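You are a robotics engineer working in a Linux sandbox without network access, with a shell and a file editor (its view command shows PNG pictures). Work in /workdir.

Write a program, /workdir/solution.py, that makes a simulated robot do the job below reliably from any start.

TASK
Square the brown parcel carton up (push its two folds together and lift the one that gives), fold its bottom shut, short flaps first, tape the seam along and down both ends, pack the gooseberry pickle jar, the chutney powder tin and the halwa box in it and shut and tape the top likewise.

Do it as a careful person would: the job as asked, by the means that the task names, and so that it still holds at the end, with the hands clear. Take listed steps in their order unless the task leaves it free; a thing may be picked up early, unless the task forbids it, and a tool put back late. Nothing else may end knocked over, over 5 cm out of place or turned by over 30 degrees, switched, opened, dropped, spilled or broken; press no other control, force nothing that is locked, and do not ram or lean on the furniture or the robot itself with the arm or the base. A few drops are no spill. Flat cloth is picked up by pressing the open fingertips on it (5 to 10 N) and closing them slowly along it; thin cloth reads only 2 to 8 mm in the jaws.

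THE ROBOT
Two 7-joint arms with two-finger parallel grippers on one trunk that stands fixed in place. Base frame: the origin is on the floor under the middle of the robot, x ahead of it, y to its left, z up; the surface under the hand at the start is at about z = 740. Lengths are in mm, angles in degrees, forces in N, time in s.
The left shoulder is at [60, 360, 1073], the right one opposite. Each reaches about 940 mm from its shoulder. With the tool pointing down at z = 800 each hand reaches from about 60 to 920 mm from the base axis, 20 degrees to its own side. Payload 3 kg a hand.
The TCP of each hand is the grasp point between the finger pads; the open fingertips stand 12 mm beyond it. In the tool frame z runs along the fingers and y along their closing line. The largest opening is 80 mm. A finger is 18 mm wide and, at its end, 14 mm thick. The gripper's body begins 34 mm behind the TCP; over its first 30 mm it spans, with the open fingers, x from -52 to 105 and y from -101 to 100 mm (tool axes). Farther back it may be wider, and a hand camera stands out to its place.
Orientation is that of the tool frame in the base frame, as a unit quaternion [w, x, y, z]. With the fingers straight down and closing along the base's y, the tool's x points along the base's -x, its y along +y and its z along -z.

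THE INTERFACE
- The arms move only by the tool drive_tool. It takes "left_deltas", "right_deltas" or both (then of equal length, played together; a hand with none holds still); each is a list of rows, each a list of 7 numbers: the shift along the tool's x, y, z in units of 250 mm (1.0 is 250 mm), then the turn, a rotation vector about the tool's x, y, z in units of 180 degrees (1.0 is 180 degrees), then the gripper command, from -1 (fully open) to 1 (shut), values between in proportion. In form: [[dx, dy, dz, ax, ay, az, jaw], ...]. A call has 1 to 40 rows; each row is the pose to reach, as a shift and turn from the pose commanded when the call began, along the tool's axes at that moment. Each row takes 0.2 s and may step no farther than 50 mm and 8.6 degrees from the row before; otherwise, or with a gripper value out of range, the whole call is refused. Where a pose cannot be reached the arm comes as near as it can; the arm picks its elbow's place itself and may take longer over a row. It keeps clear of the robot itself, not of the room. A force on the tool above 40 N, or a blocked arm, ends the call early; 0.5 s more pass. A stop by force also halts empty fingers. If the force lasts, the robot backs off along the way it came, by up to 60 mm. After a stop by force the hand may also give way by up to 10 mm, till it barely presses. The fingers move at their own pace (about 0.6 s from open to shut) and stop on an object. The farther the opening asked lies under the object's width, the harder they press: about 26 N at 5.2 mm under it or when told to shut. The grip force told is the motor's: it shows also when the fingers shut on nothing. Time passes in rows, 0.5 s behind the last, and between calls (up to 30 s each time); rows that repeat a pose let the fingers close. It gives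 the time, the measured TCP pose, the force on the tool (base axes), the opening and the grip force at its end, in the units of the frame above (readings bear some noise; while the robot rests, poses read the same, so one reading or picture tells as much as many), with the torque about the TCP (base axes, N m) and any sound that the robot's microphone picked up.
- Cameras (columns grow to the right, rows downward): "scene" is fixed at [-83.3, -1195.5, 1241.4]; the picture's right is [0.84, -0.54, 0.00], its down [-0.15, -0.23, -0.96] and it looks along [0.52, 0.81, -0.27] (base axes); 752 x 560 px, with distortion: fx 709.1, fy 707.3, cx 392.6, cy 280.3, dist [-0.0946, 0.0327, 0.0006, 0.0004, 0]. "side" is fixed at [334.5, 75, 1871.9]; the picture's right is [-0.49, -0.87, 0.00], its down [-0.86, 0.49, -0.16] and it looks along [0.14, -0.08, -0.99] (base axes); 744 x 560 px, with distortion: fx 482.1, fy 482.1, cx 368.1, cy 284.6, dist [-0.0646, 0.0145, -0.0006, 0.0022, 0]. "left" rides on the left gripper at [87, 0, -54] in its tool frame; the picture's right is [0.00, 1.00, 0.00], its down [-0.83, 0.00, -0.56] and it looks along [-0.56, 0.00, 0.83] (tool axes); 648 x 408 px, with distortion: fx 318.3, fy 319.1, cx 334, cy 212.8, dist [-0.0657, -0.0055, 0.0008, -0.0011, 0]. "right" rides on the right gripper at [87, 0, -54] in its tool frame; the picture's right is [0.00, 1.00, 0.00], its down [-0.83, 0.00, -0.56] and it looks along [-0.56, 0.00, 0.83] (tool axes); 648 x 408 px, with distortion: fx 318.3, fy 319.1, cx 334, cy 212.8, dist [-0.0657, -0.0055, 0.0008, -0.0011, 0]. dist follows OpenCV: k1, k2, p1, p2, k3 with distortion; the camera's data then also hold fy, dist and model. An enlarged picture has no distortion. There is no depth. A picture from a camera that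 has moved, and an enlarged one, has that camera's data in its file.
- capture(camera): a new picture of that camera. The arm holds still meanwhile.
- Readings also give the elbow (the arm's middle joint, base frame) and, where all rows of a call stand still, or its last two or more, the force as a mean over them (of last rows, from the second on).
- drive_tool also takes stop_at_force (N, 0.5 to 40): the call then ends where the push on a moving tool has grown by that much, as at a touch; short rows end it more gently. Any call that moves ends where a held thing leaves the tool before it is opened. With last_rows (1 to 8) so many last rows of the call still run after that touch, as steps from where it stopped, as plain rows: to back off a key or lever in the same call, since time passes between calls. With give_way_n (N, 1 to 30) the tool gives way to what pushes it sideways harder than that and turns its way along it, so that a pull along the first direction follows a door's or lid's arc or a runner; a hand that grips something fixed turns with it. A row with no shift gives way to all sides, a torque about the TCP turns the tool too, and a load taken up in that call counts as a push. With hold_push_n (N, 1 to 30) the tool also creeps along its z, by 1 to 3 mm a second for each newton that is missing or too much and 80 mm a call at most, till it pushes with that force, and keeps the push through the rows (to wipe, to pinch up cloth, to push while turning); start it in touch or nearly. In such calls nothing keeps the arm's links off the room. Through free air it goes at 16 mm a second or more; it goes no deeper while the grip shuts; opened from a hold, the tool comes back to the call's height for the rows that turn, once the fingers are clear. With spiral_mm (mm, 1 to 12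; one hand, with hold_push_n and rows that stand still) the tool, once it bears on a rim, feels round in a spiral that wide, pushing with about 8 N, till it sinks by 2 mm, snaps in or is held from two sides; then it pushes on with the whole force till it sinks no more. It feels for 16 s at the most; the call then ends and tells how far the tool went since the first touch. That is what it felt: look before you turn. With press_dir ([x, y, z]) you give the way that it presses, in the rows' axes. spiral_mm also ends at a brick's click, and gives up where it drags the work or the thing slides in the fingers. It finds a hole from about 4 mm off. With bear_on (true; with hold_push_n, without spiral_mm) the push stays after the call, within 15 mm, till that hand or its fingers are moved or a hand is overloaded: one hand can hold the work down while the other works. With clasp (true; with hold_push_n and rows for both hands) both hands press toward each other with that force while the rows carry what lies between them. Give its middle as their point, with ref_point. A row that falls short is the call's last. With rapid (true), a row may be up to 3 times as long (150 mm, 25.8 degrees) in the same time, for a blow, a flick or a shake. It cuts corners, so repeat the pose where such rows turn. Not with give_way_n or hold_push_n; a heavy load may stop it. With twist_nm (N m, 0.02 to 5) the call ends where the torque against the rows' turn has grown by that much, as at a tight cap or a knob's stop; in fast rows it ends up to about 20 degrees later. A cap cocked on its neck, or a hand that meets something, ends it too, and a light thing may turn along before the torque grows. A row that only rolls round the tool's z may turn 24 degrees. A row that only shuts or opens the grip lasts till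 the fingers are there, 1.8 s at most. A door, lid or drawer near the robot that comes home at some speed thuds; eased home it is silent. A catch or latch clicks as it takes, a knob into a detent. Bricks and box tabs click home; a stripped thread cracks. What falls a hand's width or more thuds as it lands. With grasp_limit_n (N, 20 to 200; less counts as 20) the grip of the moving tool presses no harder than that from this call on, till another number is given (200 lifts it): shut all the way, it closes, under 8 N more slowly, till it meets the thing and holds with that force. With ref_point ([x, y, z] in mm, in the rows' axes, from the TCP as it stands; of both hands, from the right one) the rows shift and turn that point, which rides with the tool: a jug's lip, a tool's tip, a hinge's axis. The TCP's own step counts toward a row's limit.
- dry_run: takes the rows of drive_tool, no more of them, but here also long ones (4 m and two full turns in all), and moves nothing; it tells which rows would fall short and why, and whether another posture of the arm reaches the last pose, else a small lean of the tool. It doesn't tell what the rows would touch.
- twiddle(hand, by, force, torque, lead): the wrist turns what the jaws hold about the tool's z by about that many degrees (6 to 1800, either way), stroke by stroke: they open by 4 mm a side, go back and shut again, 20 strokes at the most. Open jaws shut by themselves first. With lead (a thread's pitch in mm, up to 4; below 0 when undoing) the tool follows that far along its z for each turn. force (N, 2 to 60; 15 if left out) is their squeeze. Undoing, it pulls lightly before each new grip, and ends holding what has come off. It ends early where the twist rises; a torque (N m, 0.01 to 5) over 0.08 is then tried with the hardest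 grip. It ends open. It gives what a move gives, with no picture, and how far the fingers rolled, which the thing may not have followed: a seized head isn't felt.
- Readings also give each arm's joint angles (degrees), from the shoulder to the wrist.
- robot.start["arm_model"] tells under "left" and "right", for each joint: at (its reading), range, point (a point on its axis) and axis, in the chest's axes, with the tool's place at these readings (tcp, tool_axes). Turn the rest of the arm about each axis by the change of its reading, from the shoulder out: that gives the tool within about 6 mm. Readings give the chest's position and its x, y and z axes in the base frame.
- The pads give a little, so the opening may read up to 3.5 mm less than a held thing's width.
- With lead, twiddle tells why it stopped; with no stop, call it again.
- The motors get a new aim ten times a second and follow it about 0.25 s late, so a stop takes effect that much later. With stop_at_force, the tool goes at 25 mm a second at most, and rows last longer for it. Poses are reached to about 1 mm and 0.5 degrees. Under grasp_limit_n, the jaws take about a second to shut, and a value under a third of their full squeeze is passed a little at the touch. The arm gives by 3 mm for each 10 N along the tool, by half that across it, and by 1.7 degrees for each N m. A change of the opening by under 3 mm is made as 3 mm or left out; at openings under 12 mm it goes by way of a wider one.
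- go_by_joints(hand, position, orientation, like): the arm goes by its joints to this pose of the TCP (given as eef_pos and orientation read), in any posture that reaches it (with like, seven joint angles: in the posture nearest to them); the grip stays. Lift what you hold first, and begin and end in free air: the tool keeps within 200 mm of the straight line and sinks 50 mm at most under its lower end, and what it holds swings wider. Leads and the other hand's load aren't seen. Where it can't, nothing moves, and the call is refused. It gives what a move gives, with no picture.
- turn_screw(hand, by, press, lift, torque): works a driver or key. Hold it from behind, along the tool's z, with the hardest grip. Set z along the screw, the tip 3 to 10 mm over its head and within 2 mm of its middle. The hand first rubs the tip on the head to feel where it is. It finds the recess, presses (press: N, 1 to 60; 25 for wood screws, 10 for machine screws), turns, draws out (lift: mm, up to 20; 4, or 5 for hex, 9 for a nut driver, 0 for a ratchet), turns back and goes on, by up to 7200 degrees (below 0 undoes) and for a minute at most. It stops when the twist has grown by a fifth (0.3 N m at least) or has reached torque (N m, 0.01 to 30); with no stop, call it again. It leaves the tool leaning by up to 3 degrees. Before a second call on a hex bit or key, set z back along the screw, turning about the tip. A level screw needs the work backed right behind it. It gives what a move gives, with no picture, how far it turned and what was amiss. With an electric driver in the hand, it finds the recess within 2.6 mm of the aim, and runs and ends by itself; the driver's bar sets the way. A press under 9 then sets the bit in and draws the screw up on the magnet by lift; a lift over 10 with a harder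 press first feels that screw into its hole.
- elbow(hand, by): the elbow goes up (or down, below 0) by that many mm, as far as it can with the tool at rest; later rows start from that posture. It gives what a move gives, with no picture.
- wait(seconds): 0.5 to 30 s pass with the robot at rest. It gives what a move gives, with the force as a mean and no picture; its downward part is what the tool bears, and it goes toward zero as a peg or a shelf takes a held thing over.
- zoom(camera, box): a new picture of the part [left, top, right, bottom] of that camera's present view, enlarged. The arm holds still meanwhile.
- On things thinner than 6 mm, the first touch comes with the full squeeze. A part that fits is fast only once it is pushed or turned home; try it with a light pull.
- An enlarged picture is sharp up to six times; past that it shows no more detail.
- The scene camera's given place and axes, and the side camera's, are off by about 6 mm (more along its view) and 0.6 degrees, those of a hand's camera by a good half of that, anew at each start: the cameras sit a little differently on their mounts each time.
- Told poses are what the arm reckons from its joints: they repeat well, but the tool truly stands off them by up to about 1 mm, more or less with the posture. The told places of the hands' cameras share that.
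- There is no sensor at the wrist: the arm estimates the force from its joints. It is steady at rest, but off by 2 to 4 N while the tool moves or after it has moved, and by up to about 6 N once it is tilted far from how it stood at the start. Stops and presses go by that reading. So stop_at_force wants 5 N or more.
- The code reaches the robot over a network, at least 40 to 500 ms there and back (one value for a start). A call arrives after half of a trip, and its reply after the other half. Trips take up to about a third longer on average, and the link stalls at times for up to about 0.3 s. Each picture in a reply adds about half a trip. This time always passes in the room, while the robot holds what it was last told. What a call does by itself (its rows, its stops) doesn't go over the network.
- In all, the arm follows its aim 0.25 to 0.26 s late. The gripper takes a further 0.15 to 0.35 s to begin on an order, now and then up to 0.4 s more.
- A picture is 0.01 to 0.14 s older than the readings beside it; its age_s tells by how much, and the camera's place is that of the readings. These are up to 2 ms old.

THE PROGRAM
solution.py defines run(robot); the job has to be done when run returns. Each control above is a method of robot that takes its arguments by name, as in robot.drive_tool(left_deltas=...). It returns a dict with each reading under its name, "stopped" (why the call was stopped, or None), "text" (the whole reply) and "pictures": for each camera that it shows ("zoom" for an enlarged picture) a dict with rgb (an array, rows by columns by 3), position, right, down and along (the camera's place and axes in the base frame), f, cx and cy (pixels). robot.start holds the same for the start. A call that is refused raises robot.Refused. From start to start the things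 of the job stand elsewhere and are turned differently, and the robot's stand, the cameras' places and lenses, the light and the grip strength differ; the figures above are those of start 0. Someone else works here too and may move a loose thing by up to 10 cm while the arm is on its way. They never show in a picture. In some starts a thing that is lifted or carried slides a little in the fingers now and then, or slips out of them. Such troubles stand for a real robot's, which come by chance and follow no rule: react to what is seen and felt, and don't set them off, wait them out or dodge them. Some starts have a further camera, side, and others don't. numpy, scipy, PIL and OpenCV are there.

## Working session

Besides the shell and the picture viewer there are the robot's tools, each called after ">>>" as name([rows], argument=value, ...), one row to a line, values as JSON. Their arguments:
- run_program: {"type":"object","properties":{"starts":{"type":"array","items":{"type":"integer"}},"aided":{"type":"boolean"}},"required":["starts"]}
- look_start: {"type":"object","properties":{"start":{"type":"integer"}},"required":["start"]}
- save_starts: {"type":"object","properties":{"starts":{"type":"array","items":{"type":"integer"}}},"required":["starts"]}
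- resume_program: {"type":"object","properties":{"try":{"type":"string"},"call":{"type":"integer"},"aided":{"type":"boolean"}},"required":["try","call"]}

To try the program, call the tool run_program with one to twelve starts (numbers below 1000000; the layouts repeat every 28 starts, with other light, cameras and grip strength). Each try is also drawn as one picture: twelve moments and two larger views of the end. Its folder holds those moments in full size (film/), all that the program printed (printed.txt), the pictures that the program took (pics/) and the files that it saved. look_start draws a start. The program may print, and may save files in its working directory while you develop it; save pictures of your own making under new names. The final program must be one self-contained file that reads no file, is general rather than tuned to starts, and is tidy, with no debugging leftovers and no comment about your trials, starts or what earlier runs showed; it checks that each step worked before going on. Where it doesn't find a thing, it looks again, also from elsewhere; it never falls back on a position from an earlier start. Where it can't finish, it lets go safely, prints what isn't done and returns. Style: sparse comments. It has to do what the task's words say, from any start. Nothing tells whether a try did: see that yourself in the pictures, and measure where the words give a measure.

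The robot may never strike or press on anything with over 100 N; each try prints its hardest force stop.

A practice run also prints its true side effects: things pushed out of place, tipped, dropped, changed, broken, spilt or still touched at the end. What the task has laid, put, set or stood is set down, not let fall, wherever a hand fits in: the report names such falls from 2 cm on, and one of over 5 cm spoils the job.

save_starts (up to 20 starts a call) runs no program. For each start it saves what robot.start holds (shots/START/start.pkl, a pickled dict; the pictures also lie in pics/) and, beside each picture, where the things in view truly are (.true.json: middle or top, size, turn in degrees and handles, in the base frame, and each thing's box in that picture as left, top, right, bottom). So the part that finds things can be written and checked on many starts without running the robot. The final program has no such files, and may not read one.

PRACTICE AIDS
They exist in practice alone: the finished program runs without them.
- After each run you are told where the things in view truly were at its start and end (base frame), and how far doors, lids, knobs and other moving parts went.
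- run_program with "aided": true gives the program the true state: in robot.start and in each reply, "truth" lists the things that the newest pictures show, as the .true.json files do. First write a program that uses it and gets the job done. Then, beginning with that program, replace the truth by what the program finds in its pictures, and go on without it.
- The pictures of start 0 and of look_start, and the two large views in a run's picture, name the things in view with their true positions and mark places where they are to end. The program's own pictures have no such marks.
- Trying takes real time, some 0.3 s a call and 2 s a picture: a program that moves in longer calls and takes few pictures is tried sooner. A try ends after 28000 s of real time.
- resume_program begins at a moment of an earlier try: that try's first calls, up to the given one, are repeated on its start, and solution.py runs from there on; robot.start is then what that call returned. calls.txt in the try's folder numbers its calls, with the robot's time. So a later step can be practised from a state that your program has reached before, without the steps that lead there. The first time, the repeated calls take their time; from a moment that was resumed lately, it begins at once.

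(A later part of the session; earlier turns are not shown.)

>>> run_program(starts=[131,132,133,134,135,136,137,138,139,140])

```text
start 131: the program ran to its end; ended at 766 s after 307 calls; force stops 0; side effects: none; picture: runs/125_start131/film.png
truly, at the start (base frame, mm): brown parcel carton middle [697.0, -32.0, 742.0], turned -101.0 degrees; gooseberry pickle jar middle [813.0, 200.0, 782.0], turned 13.0 degrees; brown parcel carton inside top [653.0, -23.0, 813.0], turned -101.0 degrees; chutney powder tin middle [793.0, 288.0, 783.0], turned 13.0 degrees; halwa box middle [773.0, 376.0, 778.0], turned 13.0 degrees; brown parcel carton back bottom flap middle [586.0, -153.0, 751.0], turned to 0.0 degrees (shut 90.0, open 0.0); brown parcel carton right bottom flap middle [584.0, -183.0, 744.0], turned to -0.0 degrees (shut 90.0, open 0.0); brown parcel carton front bottom flap middle [612.0, -15.0, 742.0], turned to 0.0 degrees (shut 90.0, open 0.0); brown parcel carton left bottom flap middle [622.0, 14.0, 748.0], turned to 0.0 degrees (shut 90.0, open 0.0); food board middle [793.0, 288.0, 744.0], turned 13.0 degrees; brown parcel carton back wall middle [670.0, -169.0, 751.0], turned to 178.0 degrees (shut 90.0, open 0.0); brown parcel carton right wall middle [665.0, -199.0, 744.0], turned to 2.0 degrees (shut 90.0, open 0.0); brown parcel carton left wall middle [703.0, -2.0, 748.0], turned to 2.0 degrees (shut 90.0, open 0.0); brown parcel carton back top flap middle [755.0, -186.0, 751.0], turned to 0.0 degrees (shut 90.0, open 0.0); brown parcel carton right top flap middle [746.0, -214.0, 744.0], turned to -0.0 degrees (shut 90.0, open 0.0)
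truly, at the end (base frame, mm): brown parcel carton middle [651.0, -142.0, 792.0], turned -133.0 degrees; gooseberry pickle jar middle [543.0, -132.0, 781.0], turned -20.0 degrees; brown parcel carton inside top [599.0, -93.0, 748.0], turned -133.0 degrees; chutney powder tin middle [646.0, -58.0, 782.0], turned 60.0 degrees; halwa box middle [596.0, -96.0, 777.0], turned -72.0 degrees; brown parcel carton right top flap middle [550.0, -142.0, 839.0], turned to 90.0 degrees (shut 90.0, open 0.0); brown parcel carton back top flap middle [568.0, -73.0, 843.0], turned to 90.3 degrees (shut 90.0, open 0.0); brown parcel carton left top flap middle [643.0, -48.0, 839.0], turned to 90.0 degrees (shut 90.0, open 0.0); brown parcel carton front top flap middle [625.0, -118.0, 843.0], turned to 90.3 degrees (shut 90.0, open 0.0); brown parcel carton right wall middle [526.0, -169.0, 792.0], turned to 87.2 degrees (shut 90.0, open 0.0); brown parcel carton back wall middle [542.0, -48.0, 792.0], turned to 92.8 degrees (shut 90.0, open 0.0)
truly, parts that move: brown parcel carton back bottom flap turns from 90 (shut) to 0 (open) degrees: 0 at the start, -4.5 to 90.3 on the way, 90 at the end; brown parcel carton right bottom flap turns from 90 (shut) to 0 (open) degrees: -0 at the start, -0 to 105.1 on the way, 89.7 at the end; brown parcel carton front bottom flap turns from 90 (shut) to 0 (open) degrees: 0 at the start, -3.1 to 90.3 on the way, 90 at the end; brown parcel carton left bottom flap turns from 90 (shut) to 0 (open) degrees: 0 at the start, 0 to 104.7 on the way, 89.7 at the end; brown parcel carton back wall turns from 90 (shut) to 0 (open) degrees: 178 at the start, 85.8 to 178 on the way, 92.8 at the end; brown parcel carton right wall turns from 90 (shut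) to 0 (open) degrees: 2 at the start, 2 to 94.2 on the way, 87.2 at the end; brown parcel carton left wall turns from 90 (shut) to 0 (open) degrees: 2 at the start, 2 to 94.2 on the way, 87.2 at the end; brown parcel carton back top flap turns from 90 (shut) to 0 (open) degrees: 0 at the start, -77.8 to 90.3 on the way, 90.3 at the end
The carton is packed and taped.

start 132: the program ran to its end; ended at 688 s after 308 calls; force stops 0; side effects: none; picture: runs/125_start132/film.png
truly, at the start (base frame, mm): brown parcel carton middle [648.0, -151.0, 742.0], turned -61.0 degrees; gooseberry pickle jar middle [745.0, 182.0, 782.0], turned 76.0 degrees; brown parcel carton inside top [609.0, -173.0, 813.0], turned -61.0 degrees; chutney powder tin middle [658.0, 204.0, 783.0], turned 76.0 degrees; halwa box middle [570.0, 225.0, 778.0], turned 76.0 degrees; food board middle [658.0, 204.0, 744.0], turned 76.0 degrees; brown parcel carton left bottom flap middle [561.0, -165.0, 748.0], turned to 0.0 degrees (shut 90.0, open 0.0); brown parcel carton front bottom flap middle [572.0, -193.0, 742.0], turned to 0.0 degrees (shut 90.0, open 0.0); brown parcel carton left wall middle [633.0, -125.0, 748.0], turned to 2.0 degrees (shut 90.0, open 0.0); brown parcel carton back bottom flap middle [641.0, -315.0, 751.0], turned to 0.0 degrees (shut 90.0, open 0.0); brown parcel carton back wall middle [716.0, -273.0, 751.0], turned to 178.0 degrees (shut 90.0, open 0.0); brown parcel carton right bottom flap middle [659.0, -339.0, 744.0], turned to -0.0 degrees (shut 90.0, open 0.0); brown parcel carton left top flap middle [705.0, -84.0, 748.0], turned to 0.0 degrees (shut 90.0, open 0.0); brown parcel carton front top flap middle [723.0, -109.0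, 742.0], turned to 0.0 degrees (shut 90.0, open 0.0); brown parcel carton back top flap middle [792.0, -230.0, 751.0], turned to 0.0 degrees (shut 90.0, open 0.0); blue tape gun middle [666.0, -485.0, 769.0], turned 27.0 degrees
truly, at the end (base frame, mm): brown parcel carton middle [638.0, -153.0, 792.0], turned -134.0 degrees; gooseberry pickle jar middle [532.0, -143.0, 781.0], turned 82.0 degrees; brown parcel carton inside top [586.0, -104.0, 748.0], turned -134.0 degrees; chutney powder tin middle [635.0, -68.0, 782.0], turned 143.0 degrees; halwa box middle [584.0, -105.0, 777.0], turned 108.0 degrees; brown parcel carton right top flap middle [537.0, -153.0, 839.0], turned to 89.7 degrees (shut 90.0, open 0.0); brown parcel carton back top flap middle [555.0, -84.0, 843.0], turned to 90.0 degrees (shut 90.0, open 0.0); brown parcel carton left top flap middle [630.0, -59.0, 839.0], turned to 89.7 degrees (shut 90.0, open 0.0); brown parcel carton front top flap middle [612.0, -129.0, 843.0], turned to 89.6 degrees (shut 90.0, open 0.0); brown parcel carton right wall middle [513.0, -180.0, 792.0], turned to 87.3 degrees (shut 90.0, open 0.0); brown parcel carton back wall middle [529.0, -59.0, 792.0], turned to 92.7 degrees (shut 90.0, open 0.0)
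truly, parts that move: brown parcel carton left bottom flap turns from 90 (shut) to 0 (open) degrees: 0 at the start, 0 to 105.4 on the way, 89.7 at the end; brown parcel carton front bottom flap turns from 90 (shut) to 0 (open) degrees: 0 at the start, -2.4 to 90 on the way, 90 at the end; brown parcel carton left wall turns from 90 (shut) to 0 (open) degrees: 2 at the start, 2 to 94.7 on the way, 87.3 at the end; brown parcel carton back bottom flap turns from 90 (shut) to 0 (open) degrees: 0 at the start, -4.7 to 90 on the way, 90 at the end; brown parcel carton back wall turns from 90 (shut) to 0 (open) degrees: 178 at the start, 85.3 to 178 on the way, 92.7 at the end; brown parcel carton right bottom flap turns from 90 (shut) to 0 (open) degrees: -0 at the start, -0 to 105 on the way, 89.7 at the end; brown parcel carton left top flap turns from 90 (shut) to 0 (open) degrees: 0 at the start, -0.3 to 104.5 on the way, 89.7 at the end; brown parcel carton front top flap turns from 90 (shut) to 0 (open) degrees: 0 at the start, -74.5 to 90 on the way, 89.6 at the end
The carton is packed and taped.

start 133: the program ran to its end; ended at 830 s after 510 calls; force stops 0; side effects: none; picture: runs/125_start133/film.png
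truly, at the start (base frame, mm): brown parcel carton middle [490.0, -10.0, 742.0], turned -90.0 degrees; gooseberry pickle jar middle [606.0, 249.0, 782.0], turned 59.0 degrees; brown parcel carton inside top [445.0, -10.0, 813.0], turned -90.0 degrees; chutney powder tin middle [529.0, 295.0, 783.0], turned 59.0 degrees; halwa box middle [452.0, 341.0, 778.0], turned 59.0 degrees; food board middle [529.0, 295.0, 744.0], turned 59.0 degrees; brown parcel carton left bottom flap middle [408.0, 20.0, 748.0], turned to 0.0 degrees (shut 90.0, open 0.0); brown parcel carton front bottom flap middle [404.0, -10.0, 742.0], turned to 0.0 degrees (shut 90.0, open 0.0); brown parcel carton back bottom flap middle [404.0, -150.0, 751.0], turned to 0.0 degrees (shut 90.0, open 0.0); brown parcel carton left wall middle [490.0, 20.0, 748.0], turned to 2.0 degrees (shut 90.0, open 0.0); brown parcel carton back wall middle [490.0, -150.0, 751.0], turned to 178.0 degrees (shut 90.0, open 0.0); brown parcel carton right bottom flap middle [408.0, -180.0, 744.0], turned to -0.0 degrees (shut 90.0, open 0.0); brown parcel carton left top flap middle [572.0, 20.0, 748.0], turned to 0.0 degrees (shut 90.0, open 0.0); brown parcel carton front top flap middle [576.0, -10.0, 742.0], turned to 0.0 degrees (shut 90.0, open 0.0); brown parcel carton back top flap middle [576.0, -150.0, 751.0], turned to 0.0 degrees (shut 90.0, open 0.0)
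truly, at the end (base frame, mm): brown parcel carton middle [624.0, -32.0, 861.0], turned -147.0 degrees; gooseberry pickle jar middle [606.0, 249.0, 782.0], turned 59.0 degrees; brown parcel carton inside top [663.0, -92.0, 906.0], turned -147.0 degrees; chutney powder tin middle [529.0, 295.0, 783.0], turned 59.0 degrees; halwa box middle [452.0, 341.0, 778.0], turned 59.0 degrees; brown parcel carton front bottom flap middle [638.0, -54.0, 936.0], turned to 47.5 degrees (shut 90.0, open 0.0); brown parcel carton right bottom flap middle [606.0, -131.0, 909.0], turned to 88.6 degrees (shut 90.0, open 0.0); brown parcel carton left bottom flap middle [715.0, -56.0, 909.0], turned to 88.5 degrees (shut 90.0, open 0.0); brown parcel carton back bottom flap middle [682.0, -132.0, 934.0], turned to 51.9 degrees (shut 90.0, open 0.0); brown parcel carton right wall middle [575.0, -150.0, 861.0], turned to 87.3 degrees (shut 90.0, open 0.0); brown parcel carton left wall middle [746.0, -38.0, 861.0], turned to 87.3 degrees (shut 90.0, open 0.0); brown parcel carton front top flap middle [624.0, -32.0, 775.0], turned to 1.0 degrees (shut 90.0, open 0.0); brown parcel carton back wall middle [697.0, -155.0, 861.0], turned to 92.7 degrees (shut 90.0, open 0.0); food board middle [529.0, 295.0, 744.0], turned 59.0 degrees; brown parcel carton right top flap middle [576.0, -149.0, 779.0], turned to 0.6 degrees (shut 90.0, open 0.0); brown parcel carton left top flap middle [746.0, -38.0, 779.0], turned to 0.0 degrees (shut 90.0, open 0.0)
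truly, parts that move: brown parcel carton left bottom flap turns from 90 (shut) to 0 (open) degrees: 0 at the start, 0 to 105.3 on the way, 88.5 at the end; brown parcel carton front bottom flap turns from 90 (shut) to 0 (open) degrees: 0 at the start, -1.8 to 47.6 on the way, 47.5 at the end; brown parcel carton back bottom flap turns from 90 (shut) to 0 (open) degrees: 0 at the start, -5 to 90 on the way, 51.9 at the end; brown parcel carton left wall turns from 90 (shut) to 0 (open) degrees: 2 at the start, 2 to 95.6 on the way, 87.3 at the end; brown parcel carton back wall turns from 90 (shut) to 0 (open) degrees: 178 at the start, 84.4 to 178 on the way, 92.7 at the end; brown parcel carton right bottom flap turns from 90 (shut) to 0 (open) degrees: -0 at the start, -0 to 105.2 on the way, 88.6 at the end; brown parcel carton left top flap turns from 90 (shut) to 0 (open) degrees: 0 at the start, 0 to 0 on the way, 0 at the end; brown parcel carton front top flap turns from 90 (shut) to 0 (open) degrees: 0 at the start, -0.1 to 1.5 on the way, 1 at the end
Interrupted: stopped in row 12 (right hand): the held thing left the tool; the commanded pose is now the measured one
Interrupted: stopped in row 6 (right hand): the held thing left the tool; the commanded pose is now the measured one
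Interrupted: stopped in row 25 (right hand): the held thing left the tool; the commanded pose is now the measured one
Interrupted: the tape does not stick
Interrupted: no posture suits the work
Interrupted: no posture reaches the work
Interrupted: no posture suits the work
Interrupted: no posture reaches the work
Interrupted: no posture suits the work
Interrupted: no posture reaches the work
Interrupted: no posture suits the work
Interrupted: no posture reaches the work
Interrupted: no posture suits the work
Interrupted: no posture reaches the work
Interrupted: no posture suits the work
Interrupted: no posture reaches the work
Stopped: it did not work in 7 tries. Not done: tape the bottom; lay the tape gun aside; turn the carton over; stand the carton on its bottom; spread the top flaps; pack the halwa box; pack the gooseberry pickle jar; pack the chutney powder tin; fold the short top flaps; fold the long top flaps; tape the top; lay the tape gun aside

start 134: the program ran to its end; ended at 739 s after 313 calls; force stops 0; side effects: none; picture: runs/125_start134/film.png
truly, at the start (base frame, mm): gooseberry pickle jar middle [537.0, 245.0, 782.0], turned -168.0 degrees; brown parcel carton inside top [460.0, -135.0, 813.0], turned -77.0 degrees; chutney powder tin middle [556.0, 157.0, 783.0], turned -168.0 degrees; halwa box middle [575.0, 69.0, 778.0], turned -168.0 degrees; brown parcel carton back top flap middle [620.0, -242.0, 751.0], turned to 0.0 degrees (shut 90.0, open 0.0); brown parcel carton back wall middle [535.0, -262.0, 751.0], turned to 178.0 degrees (shut 90.0, open 0.0); brown parcel carton right wall middle [542.0, -291.0, 744.0], turned to 2.0 degrees (shut 90.0, open 0.0); blue tape gun middle [550.0, -429.0, 769.0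], turned 11.0 degrees; brown parcel carton back bottom flap middle [451.0, -281.0, 751.0], turned to 0.0 degrees (shut 90.0, open 0.0); brown parcel carton right bottom flap middle [462.0, -309.0, 744.0], turned to -0.0 degrees (shut 90.0, open 0.0); food board middle [556.0, 157.0, 744.0], turned -168.0 degrees; brown parcel carton front top flap middle [588.0, -106.0, 742.0], turned to 0.0 degrees (shut 90.0, open 0.0); brown parcel carton left top flap middle [577.0, -77.0, 748.0], turned to 0.0 degrees (shut 90.0, open 0.0); brown parcel carton left wall middle [497.0, -96.0, 748.0], turned to 2.0 degrees (shut 90.0, open 0.0); carton leaflet middle [866.0, -488.0, 873.0], turned -101.0 degrees; brown parcel carton front bottom flap middle [420.0, -145.0, 742.0], turned to 0.0 degrees (shut 90.0, open 0.0)
truly, at the end (base frame, mm): brown parcel carton middle [598.0, -187.0, 792.0], turned -135.0 degrees; gooseberry pickle jar middle [493.0, -170.0, 781.0], turned -162.0 degrees; brown parcel carton inside top [547.0, -136.0, 748.0], turned -135.0 degrees; chutney powder tin middle [597.0, -99.0, 782.0], turned -162.0 degrees; halwa box middle [544.0, -141.0, 777.0], turned 107.0 degrees; brown parcel carton right top flap middle [497.0, -184.0, 839.0], turned to 90.0 degrees (shut 90.0, open 0.0); brown parcel carton back top flap middle [517.0, -115.0, 843.0], turned to 90.2 degrees (shut 90.0, open 0.0); brown parcel carton front top flap middle [573.0, -162.0, 843.0], turned to 90.3 degrees (shut 90.0, open 0.0); brown parcel carton left top flap middle [593.0, -93.0, 839.0], turned to 90.0 degrees (shut 90.0, open 0.0); brown parcel carton right wall middle [473.0, -210.0, 792.0], turned to 87.2 degrees (shut 90.0, open 0.0); brown parcel carton back wall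 middle [492.0, -90.0, 792.0], turned to 92.8 degrees (shut 90.0, open 0.0)
truly, parts that move: brown parcel carton back top flap turns from 90 (shut) to 0 (open) degrees: 0 at the start, -77.2 to 90.2 on the way, 90.2 at the end; brown parcel carton back wall turns from 90 (shut) to 0 (open) degrees: 178 at the start, 84.6 to 178 on the way, 92.8 at the end; brown parcel carton right wall turns from 90 (shut) to 0 (open) degrees: 2 at the start, 2 to 95.4 on the way, 87.2 at the end; brown parcel carton back bottom flap turns from 90 (shut) to 0 (open) degrees: 0 at the start, -1.4 to 90.1 on the way, 90 at the end; brown parcel carton right bottom flap turns from 90 (shut) to 0 (open) degrees: -0 at the start, -0 to 106.1 on the way, 89.7 at the end; brown parcel carton front top flap turns from 90 (shut) to 0 (open) degrees: 0 at the start, -72.4 to 90.3 on the way, 90.3 at the end; brown parcel carton left top flap turns from 90 (shut) to 0 (open) degrees: 0 at the start, 0 to 102.5 on the way, 90 at the end; brown parcel carton left wall turns from 90 (shut) to 0 (open) degrees: 2 at the start, 2 to 95.4 on the way, 87.2 at the end
The carton is packed and taped.

start 135: the program ran to its end; ended at 801 s after 308 calls; force stops 0; side effects: none; picture: runs/125_start135/film.png
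truly, at the start (base frame, mm): brown parcel carton middle [540.0, -160.0, 742.0], turned -90.0 degrees; gooseberry pickle jar middle [466.0, 227.0, 782.0], turned -157.0 degrees; brown parcel carton inside top [495.0, -160.0, 813.0], turned -90.0 degrees; chutney powder tin middle [502.0, 144.0, 783.0], turned -157.0 degrees; halwa box middle [538.0, 61.0, 778.0], turned -157.0 degrees; brown parcel carton back wall middle [540.0, -300.0, 751.0], turned to 178.0 degrees (shut 90.0, open 0.0); brown parcel carton back bottom flap middle [454.0, -300.0, 751.0], turned to 0.0 degrees (shut 90.0, open 0.0); food board middle [502.0, 144.0, 744.0], turned -157.0 degrees; brown parcel carton back top flap middle [626.0, -300.0, 751.0], turned to 0.0 degrees (shut 90.0, open 0.0); brown parcel carton front bottom flap middle [454.0, -160.0, 742.0], turned to 0.0 degrees (shut 90.0, open 0.0); brown parcel carton left wall middle [540.0, -130.0, 748.0], turned to 2.0 degrees (shut 90.0, open 0.0); brown parcel carton left bottom flap middle [458.0, -130.0, 748.0], turned to 0.0 degrees (shut 90.0, open 0.0); brown parcel carton front top flap middle [626.0, -160.0, 742.0], turned to 0.0 degrees (shut 90.0, open 0.0); brown parcel carton left top flap middle [622.0, -130.0, 748.0], turned to 0.0 degrees (shut 90.0, open 0.0); blue tape gun middle [570.0, -530.0, 769.0], turned 10.0 degrees
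truly, at the end (base frame, mm): brown parcel carton middle [597.0, -196.0, 792.0], turned -130.0 degrees; brown parcel carton inside top [543.0, -149.0, 748.0], turned -130.0 degrees; chutney powder tin middle [587.0, -113.0, 782.0], turned -67.0 degrees; halwa box middle [540.0, -147.0, 777.0], turned -69.0 degrees; brown parcel carton right top flap middle [497.0, -202.0, 839.0], turned to 90.0 degrees (shut 90.0, open 0.0); brown parcel carton back top flap middle [511.0, -131.0, 843.0], turned to 90.2 degrees (shut 90.0, open 0.0); brown parcel carton left top flap middle [584.0, -102.0, 839.0], turned to 90.0 degrees (shut 90.0, open 0.0); brown parcel carton front top flap middle [570.0, -173.0, 843.0], turned to 90.3 degrees (shut 90.0, open 0.0); brown parcel carton right wall middle [475.0, -230.0, 792.0], turned to 87.2 degrees (shut 90.0, open 0.0); brown parcel carton back wall middle [483.0, -108.0, 792.0], turned to 92.8 degrees (shut 90.0, open 0.0)
truly, parts that move: brown parcel carton back wall turns from 90 (shut) to 0 (open) degrees: 178 at the start, 84.1 to 178 on the way, 92.8 at the end; brown parcel carton back bottom flap turns from 90 (shut) to 0 (open) degrees: 0 at the start, -4 to 90.1 on the way, 90 at the end; brown parcel carton back top flap turns from 90 (shut) to 0 (open) degrees: 0 at the start, -74.9 to 90.2 on the way, 90.2 at the end; brown parcel carton front bottom flap turns from 90 (shut) to 0 (open) degrees: 0 at the start, -1.8 to 90 on the way, 90 at the end; brown parcel carton left wall turns from 90 (shut) to 0 (open) degrees: 2 at the start, 2 to 95.9 on the way, 87.2 at the end; brown parcel carton left bottom flap turns from 90 (shut) to 0 (open) degrees: 0 at the start, 0 to 105.5 on the way, 89.7 at the end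; brown parcel carton front top flap turns from 90 (shut) to 0 (open) degrees: 0 at the start, -74.8 to 90.3 on the way, 90.3 at the end; brown parcel carton left top flap turns from 90 (shut) to 0 (open) degrees: 0 at the start, 0 to 90 on the way, 90 at the end
The carton is packed and taped.

start 136: the program ran to its end; ended at 726 s after 306 calls; force stops 0; side effects: none; picture: runs/125_start136/film.png
truly, at the start (base frame, mm): brown parcel carton middle [688.0, -136.0, 742.0], turned -103.0 degrees; gooseberry pickle jar middle [632.0, 260.0, 782.0], turned 158.0 degrees; brown parcel carton inside top [644.0, -126.0, 813.0], turned -103.0 degrees; chutney powder tin middle [599.0, 177.0, 783.0], turned 158.0 degrees; halwa box middle [566.0, 93.0, 778.0], turned 158.0 degrees; brown parcel carton back bottom flap middle [573.0, -254.0, 751.0], turned to 0.0 degrees (shut 90.0, open 0.0); brown parcel carton right bottom flap middle [570.0, -284.0, 744.0], turned to -0.0 degrees (shut 90.0, open 0.0); brown parcel carton front bottom flap middle [603.0, -117.0, 742.0], turned to 0.0 degrees (shut 90.0, open 0.0); brown parcel carton left bottom flap middle [614.0, -89.0, 748.0], turned to 0.0 degrees (shut 90.0, open 0.0); brown parcel carton back wall middle [657.0, -273.0, 751.0], turned to 178.0 degrees (shut 90.0, open 0.0); food board middle [599.0, 177.0, 744.0], turned 158.0 degrees; brown parcel carton left wall middle [694.0, -107.0, 748.0], turned to 2.0 degrees (shut 90.0, open 0.0); brown parcel carton back top flap middle [742.0, -291.0, 751.0], turned to 0.0 degrees (shut 90.0, open 0.0); brown parcel carton front top flap middle [772.0, -155.0, 742.0], turned to 0.0 degrees (shut 90.0, open 0.0); brown parcel carton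 left top flap middle [775.0, -124.0, 748.0], turned to 0.0 degrees (shut 90.0, open 0.0); blue tape gun middle [662.0, -506.0, 769.0], turned -5.0 degrees
truly, at the end (base frame, mm): brown parcel carton middle [636.0, -191.0, 792.0], turned -133.0 degrees; gooseberry pickle jar middle [533.0, -177.0, 781.0], turned 165.0 degrees; brown parcel carton inside top [584.0, -142.0, 748.0], turned -133.0 degrees; chutney powder tin middle [631.0, -104.0, 782.0], turned -115.0 degrees; halwa box middle [575.0, -134.0, 777.0], turned 110.0 degrees; brown parcel carton right top flap middle [535.0, -192.0, 839.0], turned to 90.0 degrees (shut 90.0, open 0.0); brown parcel carton back top flap middle [553.0, -122.0, 843.0], turned to 90.3 degrees (shut 90.0, open 0.0); brown parcel carton front top flap middle [610.0, -166.0, 843.0], turned to 90.3 degrees (shut 90.0, open 0.0); brown parcel carton left top flap middle [628.0, -97.0, 839.0], turned to 90.0 degrees (shut 90.0, open 0.0); brown parcel carton right wall middle [512.0, -219.0, 792.0], turned to 87.2 degrees (shut 90.0, open 0.0); brown parcel carton back wall middle [527.0, -98.0, 792.0], turned to 92.8 degrees (shut 90.0, open 0.0)
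truly, parts that move: brown parcel carton back bottom flap turns from 90 (shut) to 0 (open) degrees: 0 at the start, -5.1 to 90.3 on the way, 90 at the end; brown parcel carton right bottom flap turns from 90 (shut) to 0 (open) degrees: -0 at the start, -0 to 105.3 on the way, 89.7 at the end; brown parcel carton front bottom flap turns from 90 (shut) to 0 (open) degrees: 0 at the start, -2.3 to 90.3 on the way, 90 at the end; brown parcel carton left bottom flap turns from 90 (shut) to 0 (open) degrees: 0 at the start, 0 to 101.7 on the way, 89.7 at the end; brown parcel carton back wall turns from 90 (shut) to 0 (open) degrees: 178 at the start, 85 to 178 on the way, 92.8 at the end; brown parcel carton left wall turns from 90 (shut) to 0 (open) degrees: 2 at the start, 2 to 95 on the way, 87.2 at the end; brown parcel carton back top flap turns from 90 (shut) to 0 (open) degrees: 0 at the start, -94.6 to 90.3 on the way, 90.3 at the end; brown parcel carton front top flap turns from 90 (shut) to 0 (open) degrees: 0 at the start, -73 to 90.3 on the way, 90.3 at the end
The carton is packed and taped.

start 137: the program ran to its end; ended at 793 s after 310 calls; force stops 0; side effects: none; picture: runs/125_start137/film.png
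truly, at the start (base frame, mm): brown parcel carton middle [638.0, -186.0, 742.0], turned -87.0 degrees; gooseberry pickle jar middle [827.0, 166.0, 782.0], turned 106.0 degrees; brown parcel carton inside top [593.0, -188.0, 813.0], turned -87.0 degrees; chutney powder tin middle [740.0, 141.0, 783.0], turned 106.0 degrees; halwa box middle [653.0, 117.0, 778.0], turned 106.0 degrees; food board middle [740.0, 141.0, 744.0], turned 106.0 degrees; brown parcel carton back bottom flap middle [558.0, -330.0, 751.0], turned to 0.0 degrees (shut 90.0, open 0.0); brown parcel carton back wall middle [645.0, -326.0, 751.0], turned to 178.0 degrees (shut 90.0, open 0.0); brown parcel carton right bottom flap middle [564.0, -360.0, 744.0], turned to -0.0 degrees (shut 90.0, open 0.0); brown parcel carton right wall middle [646.0, -356.0, 744.0], turned to 2.0 degrees (shut 90.0, open 0.0); brown parcel carton back top flap middle [731.0, -322.0, 751.0], turned to 0.0 degrees (shut 90.0, open 0.0); blue tape gun middle [641.0, -523.0, 769.0], turned 6.0 degrees; brown parcel carton front bottom flap middle [552.0, -190.0, 742.0], turned to 0.0 degrees (shut 90.0, open 0.0); brown parcel carton left bottom flap middle [554.0, -160.0, 748.0], turned to 0.0 degrees (shut 90.0, open 0.0); brown parcel carton left wall middle [637.0, -156.0, 748.0], turned to 2.0 degrees (shut 90.0, open 0.0); brown parcel carton front top flap middle [724.0, -182.0, 742.0], turned to 0.0 degrees (shut 90.0, open 0.0)
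truly, at the end (base frame, mm): brown parcel carton middle [627.0, -175.0, 792.0], turned -130.0 degrees; gooseberry pickle jar middle [523.0, -171.0, 781.0], turned 75.0 degrees; brown parcel carton inside top [572.0, -128.0, 748.0], turned -130.0 degrees; chutney powder tin middle [617.0, -92.0, 782.0], turned 115.0 degrees; halwa box middle [570.0, -133.0, 777.0], turned 111.0 degrees; brown parcel carton right top flap middle [526.0, -180.0, 839.0], turned to 89.7 degrees (shut 90.0, open 0.0); brown parcel carton back top flap middle [540.0, -110.0, 843.0], turned to 90.1 degrees (shut 90.0, open 0.0); brown parcel carton left top flap middle [614.0, -81.0, 839.0], turned to 89.7 degrees (shut 90.0, open 0.0); brown parcel carton front top flap middle [600.0, -152.0, 843.0], turned to 90.1 degrees (shut 90.0, open 0.0); brown parcel carton right wall middle [504.0, -208.0, 792.0], turned to 87.2 degrees (shut 90.0, open 0.0); brown parcel carton back wall middle [513.0, -87.0, 792.0], turned to 92.8 degrees (shut 90.0, open 0.0)
truly, parts that move: brown parcel carton back bottom flap turns from 90 (shut) to 0 (open) degrees: 0 at the start, -6.4 to 90 on the way, 90 at the end; brown parcel carton back wall turns from 90 (shut) to 0 (open) degrees: 178 at the start, 85.7 to 178 on the way, 92.8 at the end; brown parcel carton right bottom flap turns from 90 (shut) to 0 (open) degrees: -0 at the start, -0 to 103.3 on the way, 89.7 at the end; brown parcel carton right wall turns from 90 (shut) to 0 (open) degrees: 2 at the start, 2 to 94.3 on the way, 87.2 at the end; brown parcel carton back top flap turns from 90 (shut) to 0 (open) degrees: 0 at the start, -74.5 to 90.1 on the way, 90.1 at the end; brown parcel carton front bottom flap turns from 90 (shut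) to 0 (open) degrees: 0 at the start, -3.2 to 90 on the way, 90 at the end; brown parcel carton left bottom flap turns from 90 (shut) to 0 (open) degrees: 0 at the start, 0 to 105.3 on the way, 89.7 at the end; brown parcel carton left wall turns from 90 (shut) to 0 (open) degrees: 2 at the start, 2 to 94.3 on the way, 87.2 at the end
The carton is packed and taped.

start 138: the program ran to its end; ended at 400 s after 168 calls; force stops 0; side effects: none; picture: runs/125_start138/film.png
truly, at the start (base frame, mm): brown parcel carton middle [690.0, -160.0, 742.0], turned -90.0 degrees; gooseberry pickle jar middle [632.0, 26.0, 782.0], turned -80.0 degrees; brown parcel carton inside top [645.0, -160.0, 813.0], turned -90.0 degrees; chutney powder tin middle [721.0, 41.0, 783.0], turned -81.0 degrees; halwa box middle [810.0, 56.0, 778.0], turned -80.0 degrees; brown parcel carton back bottom flap middle [604.0, -300.0, 751.0], turned to 0.0 degrees (shut 90.0, open 0.0); brown parcel carton right bottom flap middle [608.0, -330.0, 744.0], turned to -0.0 degrees (shut 90.0, open 0.0); brown parcel carton back wall middle [690.0, -300.0, 751.0], turned to 178.0 degrees (shut 90.0, open 0.0); brown parcel carton right wall middle [690.0, -330.0, 744.0], turned to 2.0 degrees (shut 90.0, open 0.0); brown parcel carton front bottom flap middle [604.0, -160.0, 742.0], turned to 0.0 degrees (shut 90.0, open 0.0); brown parcel carton left bottom flap middle [608.0, -130.0, 748.0], turned to 0.0 degrees (shut 90.0, open 0.0); brown parcel carton back top flap middle [776.0, -300.0, 751.0], turned to 0.0 degrees (shut 90.0, open 0.0); brown parcel carton left wall middle [690.0, -130.0, 748.0], turned to 2.0 degrees (shut 90.0, open 0.0); brown parcel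 carton right top flap middle [772.0, -330.0, 744.0], turned to -0.0 degrees (shut 90.0, open 0.0); brown parcel carton front top flap middle [776.0, -160.0, 742.0], turned to 0.0 degrees (shut 90.0, open 0.0); brown parcel carton left top flap middle [772.0, -130.0, 748.0], turned to 0.0 degrees (shut 90.0, open 0.0)
truly, at the end (base frame, mm): brown parcel carton middle [296.0, -386.0, 52.0], turned -112.0 degrees; gooseberry pickle jar middle [632.0, 28.0, 782.0], turned -81.0 degrees; brown parcel carton inside top [229.0, -360.0, 8.0], turned -112.0 degrees; chutney powder tin middle [722.0, 43.0, 783.0], turned -81.0 degrees; halwa box middle [810.0, 56.0, 778.0], turned -81.0 degrees
truly, parts that move: brown parcel carton back bottom flap turns from 90 (shut) to 0 (open) degrees: 0 at the start, -4.3 to 90.3 on the way, 90.3 at the end; brown parcel carton right bottom flap turns from 90 (shut) to 0 (open) degrees: -0 at the start, -0 to 105.3 on the way, 90 at the end; brown parcel carton back wall turns from 90 (shut) to 0 (open) degrees: 178 at the start, 85.9 to 178 on the way, 92.8 at the end; brown parcel carton right wall turns from 90 (shut) to 0 (open) degrees: 2 at the start, 2 to 94.1 on the way, 87.2 at the end; brown parcel carton front bottom flap turns from 90 (shut) to 0 (open) degrees: 0 at the start, -2.5 to 90.3 on the way, 90.3 at the end; brown parcel carton left bottom flap turns from 90 (shut) to 0 (open) degrees: 0 at the start, 0 to 105 on the way, 90 at the end; brown parcel carton back top flap turns from 90 (shut) to 0 (open) degrees: 0 at the start, -0.1 to 3.1 on the way, 1.3 at the end; brown parcel carton left wall turns from 90 (shut) to 0 (open) degrees: 2 at the start, 2 to 94.1 on the way, 87.2 at the end
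Stopped: the carton is not to be seen. Not done: turn the carton over; stand the carton on its bottom; spread the top flaps; pack the halwa box; pack the gooseberry pickle jar; pack the chutney powder tin; fold the short top flaps; fold the long top flaps; tape the top; lay the tape gun aside

start 139: the program ran to its end; ended at 792 s after 336 calls; force stops 0; side effects: none; picture: runs/125_start139/film.png
truly, at the start (base frame, mm): brown parcel carton middle [491.0, 3.0, 742.0], turned -88.0 degrees; gooseberry pickle jar middle [694.0, 268.0, 782.0], turned 104.0 degrees; brown parcel carton inside top [446.0, 1.0, 813.0], turned -88.0 degrees; chutney powder tin middle [607.0, 246.0, 783.0], turned 104.0 degrees; halwa box middle [520.0, 224.0, 778.0], turned 104.0 degrees; food board middle [607.0, 246.0, 744.0], turned 104.0 degrees; brown parcel carton back bottom flap middle [410.0, -140.0, 751.0], turned to 0.0 degrees (shut 90.0, open 0.0); brown parcel carton left bottom flap middle [408.0, 30.0, 748.0], turned to 0.0 degrees (shut 90.0, open 0.0); brown parcel carton front bottom flap middle [405.0, 0.0, 742.0], turned to 0.0 degrees (shut 90.0, open 0.0); brown parcel carton back wall middle [496.0, -137.0, 751.0], turned to 178.0 degrees (shut 90.0, open 0.0); brown parcel carton left wall middle [490.0, 33.0, 748.0], turned to 2.0 degrees (shut 90.0, open 0.0); brown parcel carton back top flap middle [582.0, -134.0, 751.0], turned to 0.0 degrees (shut 90.0, open 0.0); brown parcel carton left top flap middle [572.0, 36.0, 748.0], turned to 0.0 degrees (shut 90.0, open 0.0); brown parcel carton front top flap middle [577.0, 6.0, 742.0], turned to 0.0 degrees (shut 90.0, open 0.0)
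truly, at the end (base frame, mm): brown parcel carton middle [576.0, -153.0, 792.0], turned -130.0 degrees; gooseberry pickle jar middle [471.0, -153.0, 781.0], turned 95.0 degrees; brown parcel carton inside top [521.0, -108.0, 748.0], turned -130.0 degrees; chutney powder tin middle [571.0, -64.0, 782.0], turned -85.0 degrees; halwa box middle [519.0, -111.0, 777.0], turned 111.0 degrees; brown parcel carton right top flap middle [476.0, -160.0, 839.0], turned to 90.0 degrees (shut 90.0, open 0.0); brown parcel carton back top flap middle [489.0, -90.0, 843.0], turned to 90.2 degrees (shut 90.0, open 0.0); brown parcel carton left top flap middle [563.0, -60.0, 839.0], turned to 90.0 degrees (shut 90.0, open 0.0); brown parcel carton front top flap middle [549.0, -131.0, 843.0], turned to 90.3 degrees (shut 90.0, open 0.0); brown parcel carton right wall middle [454.0, -188.0, 792.0], turned to 87.2 degrees (shut 90.0, open 0.0); brown parcel carton back wall middle [462.0, -67.0, 792.0], turned to 92.8 degrees (shut 90.0, open 0.0)
truly, parts that move: brown parcel carton back bottom flap turns from 90 (shut) to 0 (open) degrees: 0 at the start, -3.8 to 90.3 on the way, 90 at the end; brown parcel carton left bottom flap turns from 90 (shut) to 0 (open) degrees: 0 at the start, 0 to 105.5 on the way, 89.7 at the end; brown parcel carton front bottom flap turns from 90 (shut) to 0 (open) degrees: 0 at the start, -2.5 to 90.3 on the way, 90 at the end; brown parcel carton back wall turns from 90 (shut) to 0 (open) degrees: 178 at the start, 84.5 to 178 on the way, 92.8 at the end; brown parcel carton left wall turns from 90 (shut) to 0 (open) degrees: 2 at the start, 2 to 95.5 on the way, 87.2 at the end; brown parcel carton back top flap turns from 90 (shut) to 0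 (open) degrees: 0 at the start, -74.9 to 90.2 on the way, 90.2 at the end; brown parcel carton left top flap turns from 90 (shut) to 0 (open) degrees: 0 at the start, 0 to 90 on the way, 90 at the end; brown parcel carton front top flap turns from 90 (shut) to 0 (open) degrees: 0 at the start, -74.2 to 90.3 on the way, 90.3 at the end
Interrupted: stopped in row 11 (right hand): the held thing left the tool; the commanded pose is now the measured one
The carton is packed and taped.

start 140: the program ran to its end; ended at 673 s after 304 calls; force stops 0; side effects: none; picture: runs/125_start140/film.png
truly, at the start (base frame, mm): brown parcel carton middle [439.0, -9.0, 742.0], turned -83.0 degrees; gooseberry pickle jar middle [520.0, 349.0, 782.0], turned -154.0 degrees; brown parcel carton inside top [394.0, -14.0, 813.0], turned -83.0 degrees; chutney powder tin middle [560.0, 269.0, 783.0], turned -154.0 degrees; halwa box middle [600.0, 188.0, 778.0], turned -154.0 degrees; food board middle [560.0, 269.0, 744.0], turned -154.0 degrees; carton leaflet middle [834.0, -346.0, 873.0], turned -101.0 degrees; brown parcel carton back top flap middle [542.0, -137.0, 751.0], turned to 0.0 degrees (shut 90.0, open 0.0); blue tape gun middle [518.0, -354.0, 769.0], turned 17.0 degrees; brown parcel carton back wall middle [456.0, -147.0, 751.0], turned to 178.0 degrees (shut 90.0, open 0.0); brown parcel carton front top flap middle [524.0, 2.0, 742.0], turned to 0.0 degrees (shut 90.0, open 0.0); yellow school t-shirt middle [829.0, 70.0, 775.0], its own corners (two of the hem, then the upper outer ends) [[748.0, 75.0, 742.0], [824.0, 93.0, 741.0], [845.0, -28.0, 741.0], [768.0, 143.0, 743.0]], the middle of its top edge [921.0, 17.0, 742.0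], 17% lying open; brown parcel carton left top flap middle [517.0, 32.0, 748.0], turned to 0.0 degrees (shut 90.0, open 0.0); brown parcel carton back bottom flap middle [371.0, -158.0, 751.0], turned to 0.0 degrees (shut 90.0, open 0.0); brown parcel carton left wall middle [435.0, 21.0, 748.0], turned to 2.0 degrees (shut 90.0, open 0.0)
truly, at the end (base frame, mm): brown parcel carton middle [566.0, -147.0, 792.0], turned -127.0 degrees; gooseberry pickle jar middle [462.0, -149.0, 781.0], turned -160.0 degrees; brown parcel carton inside top [509.0, -103.0, 748.0], turned -127.0 degrees; chutney powder tin middle [552.0, -66.0, 782.0], turned -160.0 degrees; halwa box middle [505.0, -104.0, 777.0], turned -65.0 degrees; brown parcel carton right top flap middle [466.0, -158.0, 839.0], turned to 90.0 degrees (shut 90.0, open 0.0); brown parcel carton back top flap middle [477.0, -87.0, 843.0], turned to 90.3 degrees (shut 90.0, open 0.0); brown parcel carton left top flap middle [549.0, -54.0, 839.0], turned to 90.0 degrees (shut 90.0, open 0.0); brown parcel carton front top flap middle [538.0, -125.0, 843.0], turned to 90.3 degrees (shut 90.0, open 0.0); brown parcel carton right wall middle [446.0, -187.0, 792.0], turned to 87.2 degrees (shut 90.0, open 0.0)
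truly, parts that move: brown parcel carton back top flap turns from 90 (shut) to 0 (open) degrees: 0 at the start, -76.2 to 90.3 on the way, 90.3 at the end; brown parcel carton back wall turns from 90 (shut) to 0 (open) degrees: 178 at the start, 85.9 to 178 on the way, 92.8 at the end; brown parcel carton front top flap turns from 90 (shut) to 0 (open) degrees: 0 at the start, -72.5 to 90.3 on the way, 90.3 at the end; brown parcel carton left top flap turns from 90 (shut) to 0 (open) degrees: 0 at the start, -0.3 to 106.6 on the way, 90 at the end; brown parcel carton back bottom flap turns from 90 (shut) to 0 (open) degrees: 0 at the start, -2.7 to 90.1 on the way, 90 at the end; brown parcel carton left wall turns from 90 (shut) to 0 (open) degrees: 2 at the start, 2 to 94.1 on the way, 87.2 at the end; brown parcel carton left bottom flap turns from 90 (shut) to 0 (open) degrees: 0 at the start, 0 to 105.1 on the way, 89.7 at the end; brown parcel carton right bottom flap turns from 90 (shut) to 0 (open) degrees: -0 at the start, -0 to 105.5 on the way, 89.7 at the end
The carton is packed and taped.
```

```bash
cd /workdir; ls runs/125_start133 runs/125_start138; cat runs/125_start133/printed.txt; echo ------; cat runs/125_start138/printed.txt; wc -l p/*.py
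```

```text
runs/125_start133:
calls.txt
film
film.png
pics
printed.txt
solution.py

runs/125_start138:
calls.txt
film
film.png
pics
printed.txt
solution.py
Interrupted: stopped in row 12 (right hand): the held thing left the tool; the commanded pose is now the measured one
Interrupted: stopped in row 6 (right hand): the held thing left the tool; the commanded pose is now the measured one
Interrupted: stopped in row 25 (right hand): the held thing left the tool; the commanded pose is now the measured one
Interrupted: the tape does not stick
Interrupted: no posture suits the work
Interrupted: no posture reaches the work
Interrupted: no posture suits the work
Interrupted: no posture reaches the work
Interrupted: no posture suits the work
Interrupted: no posture reaches the work
Interrupted: no posture suits the work
Interrupted: no posture reaches the work
Interrupted: no posture suits the work
Interrupted: no posture reaches the work
Interrupted: no posture suits the work
Interrupted: no posture reaches the work
Stopped: it did not work in 7 tries. Not done: tape the bottom; lay the tape gun aside; turn the carton over; stand the carton on its bottom; spread the top flaps; pack the halwa box; pack the gooseberry pickle jar; pack the chutney powder tin; fold the short top flaps; fold the long top flaps; tape the top; lay the tape gun aside
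------
Stopped: the carton is not to be seen. Not done: turn the carton over; stand the carton on its bottom; spread the top flaps; pack the halwa box; pack the gooseberry pickle jar; pack the chutney powder tin; fold the short top flaps; fold the long top flaps; tape the top; lay the tape gun aside
  113 p/00_base.py
   94 p/10_arm.py
   65 p/15_ground.py
  280 p/20_rig.py
   94 p/30_poses.py
  296 p/35_ways.py
   98 p/38_models.py
  410 p/40_eyes.py
  107 p/45_layout.py
  425 p/50_job.py
 1982 total
```

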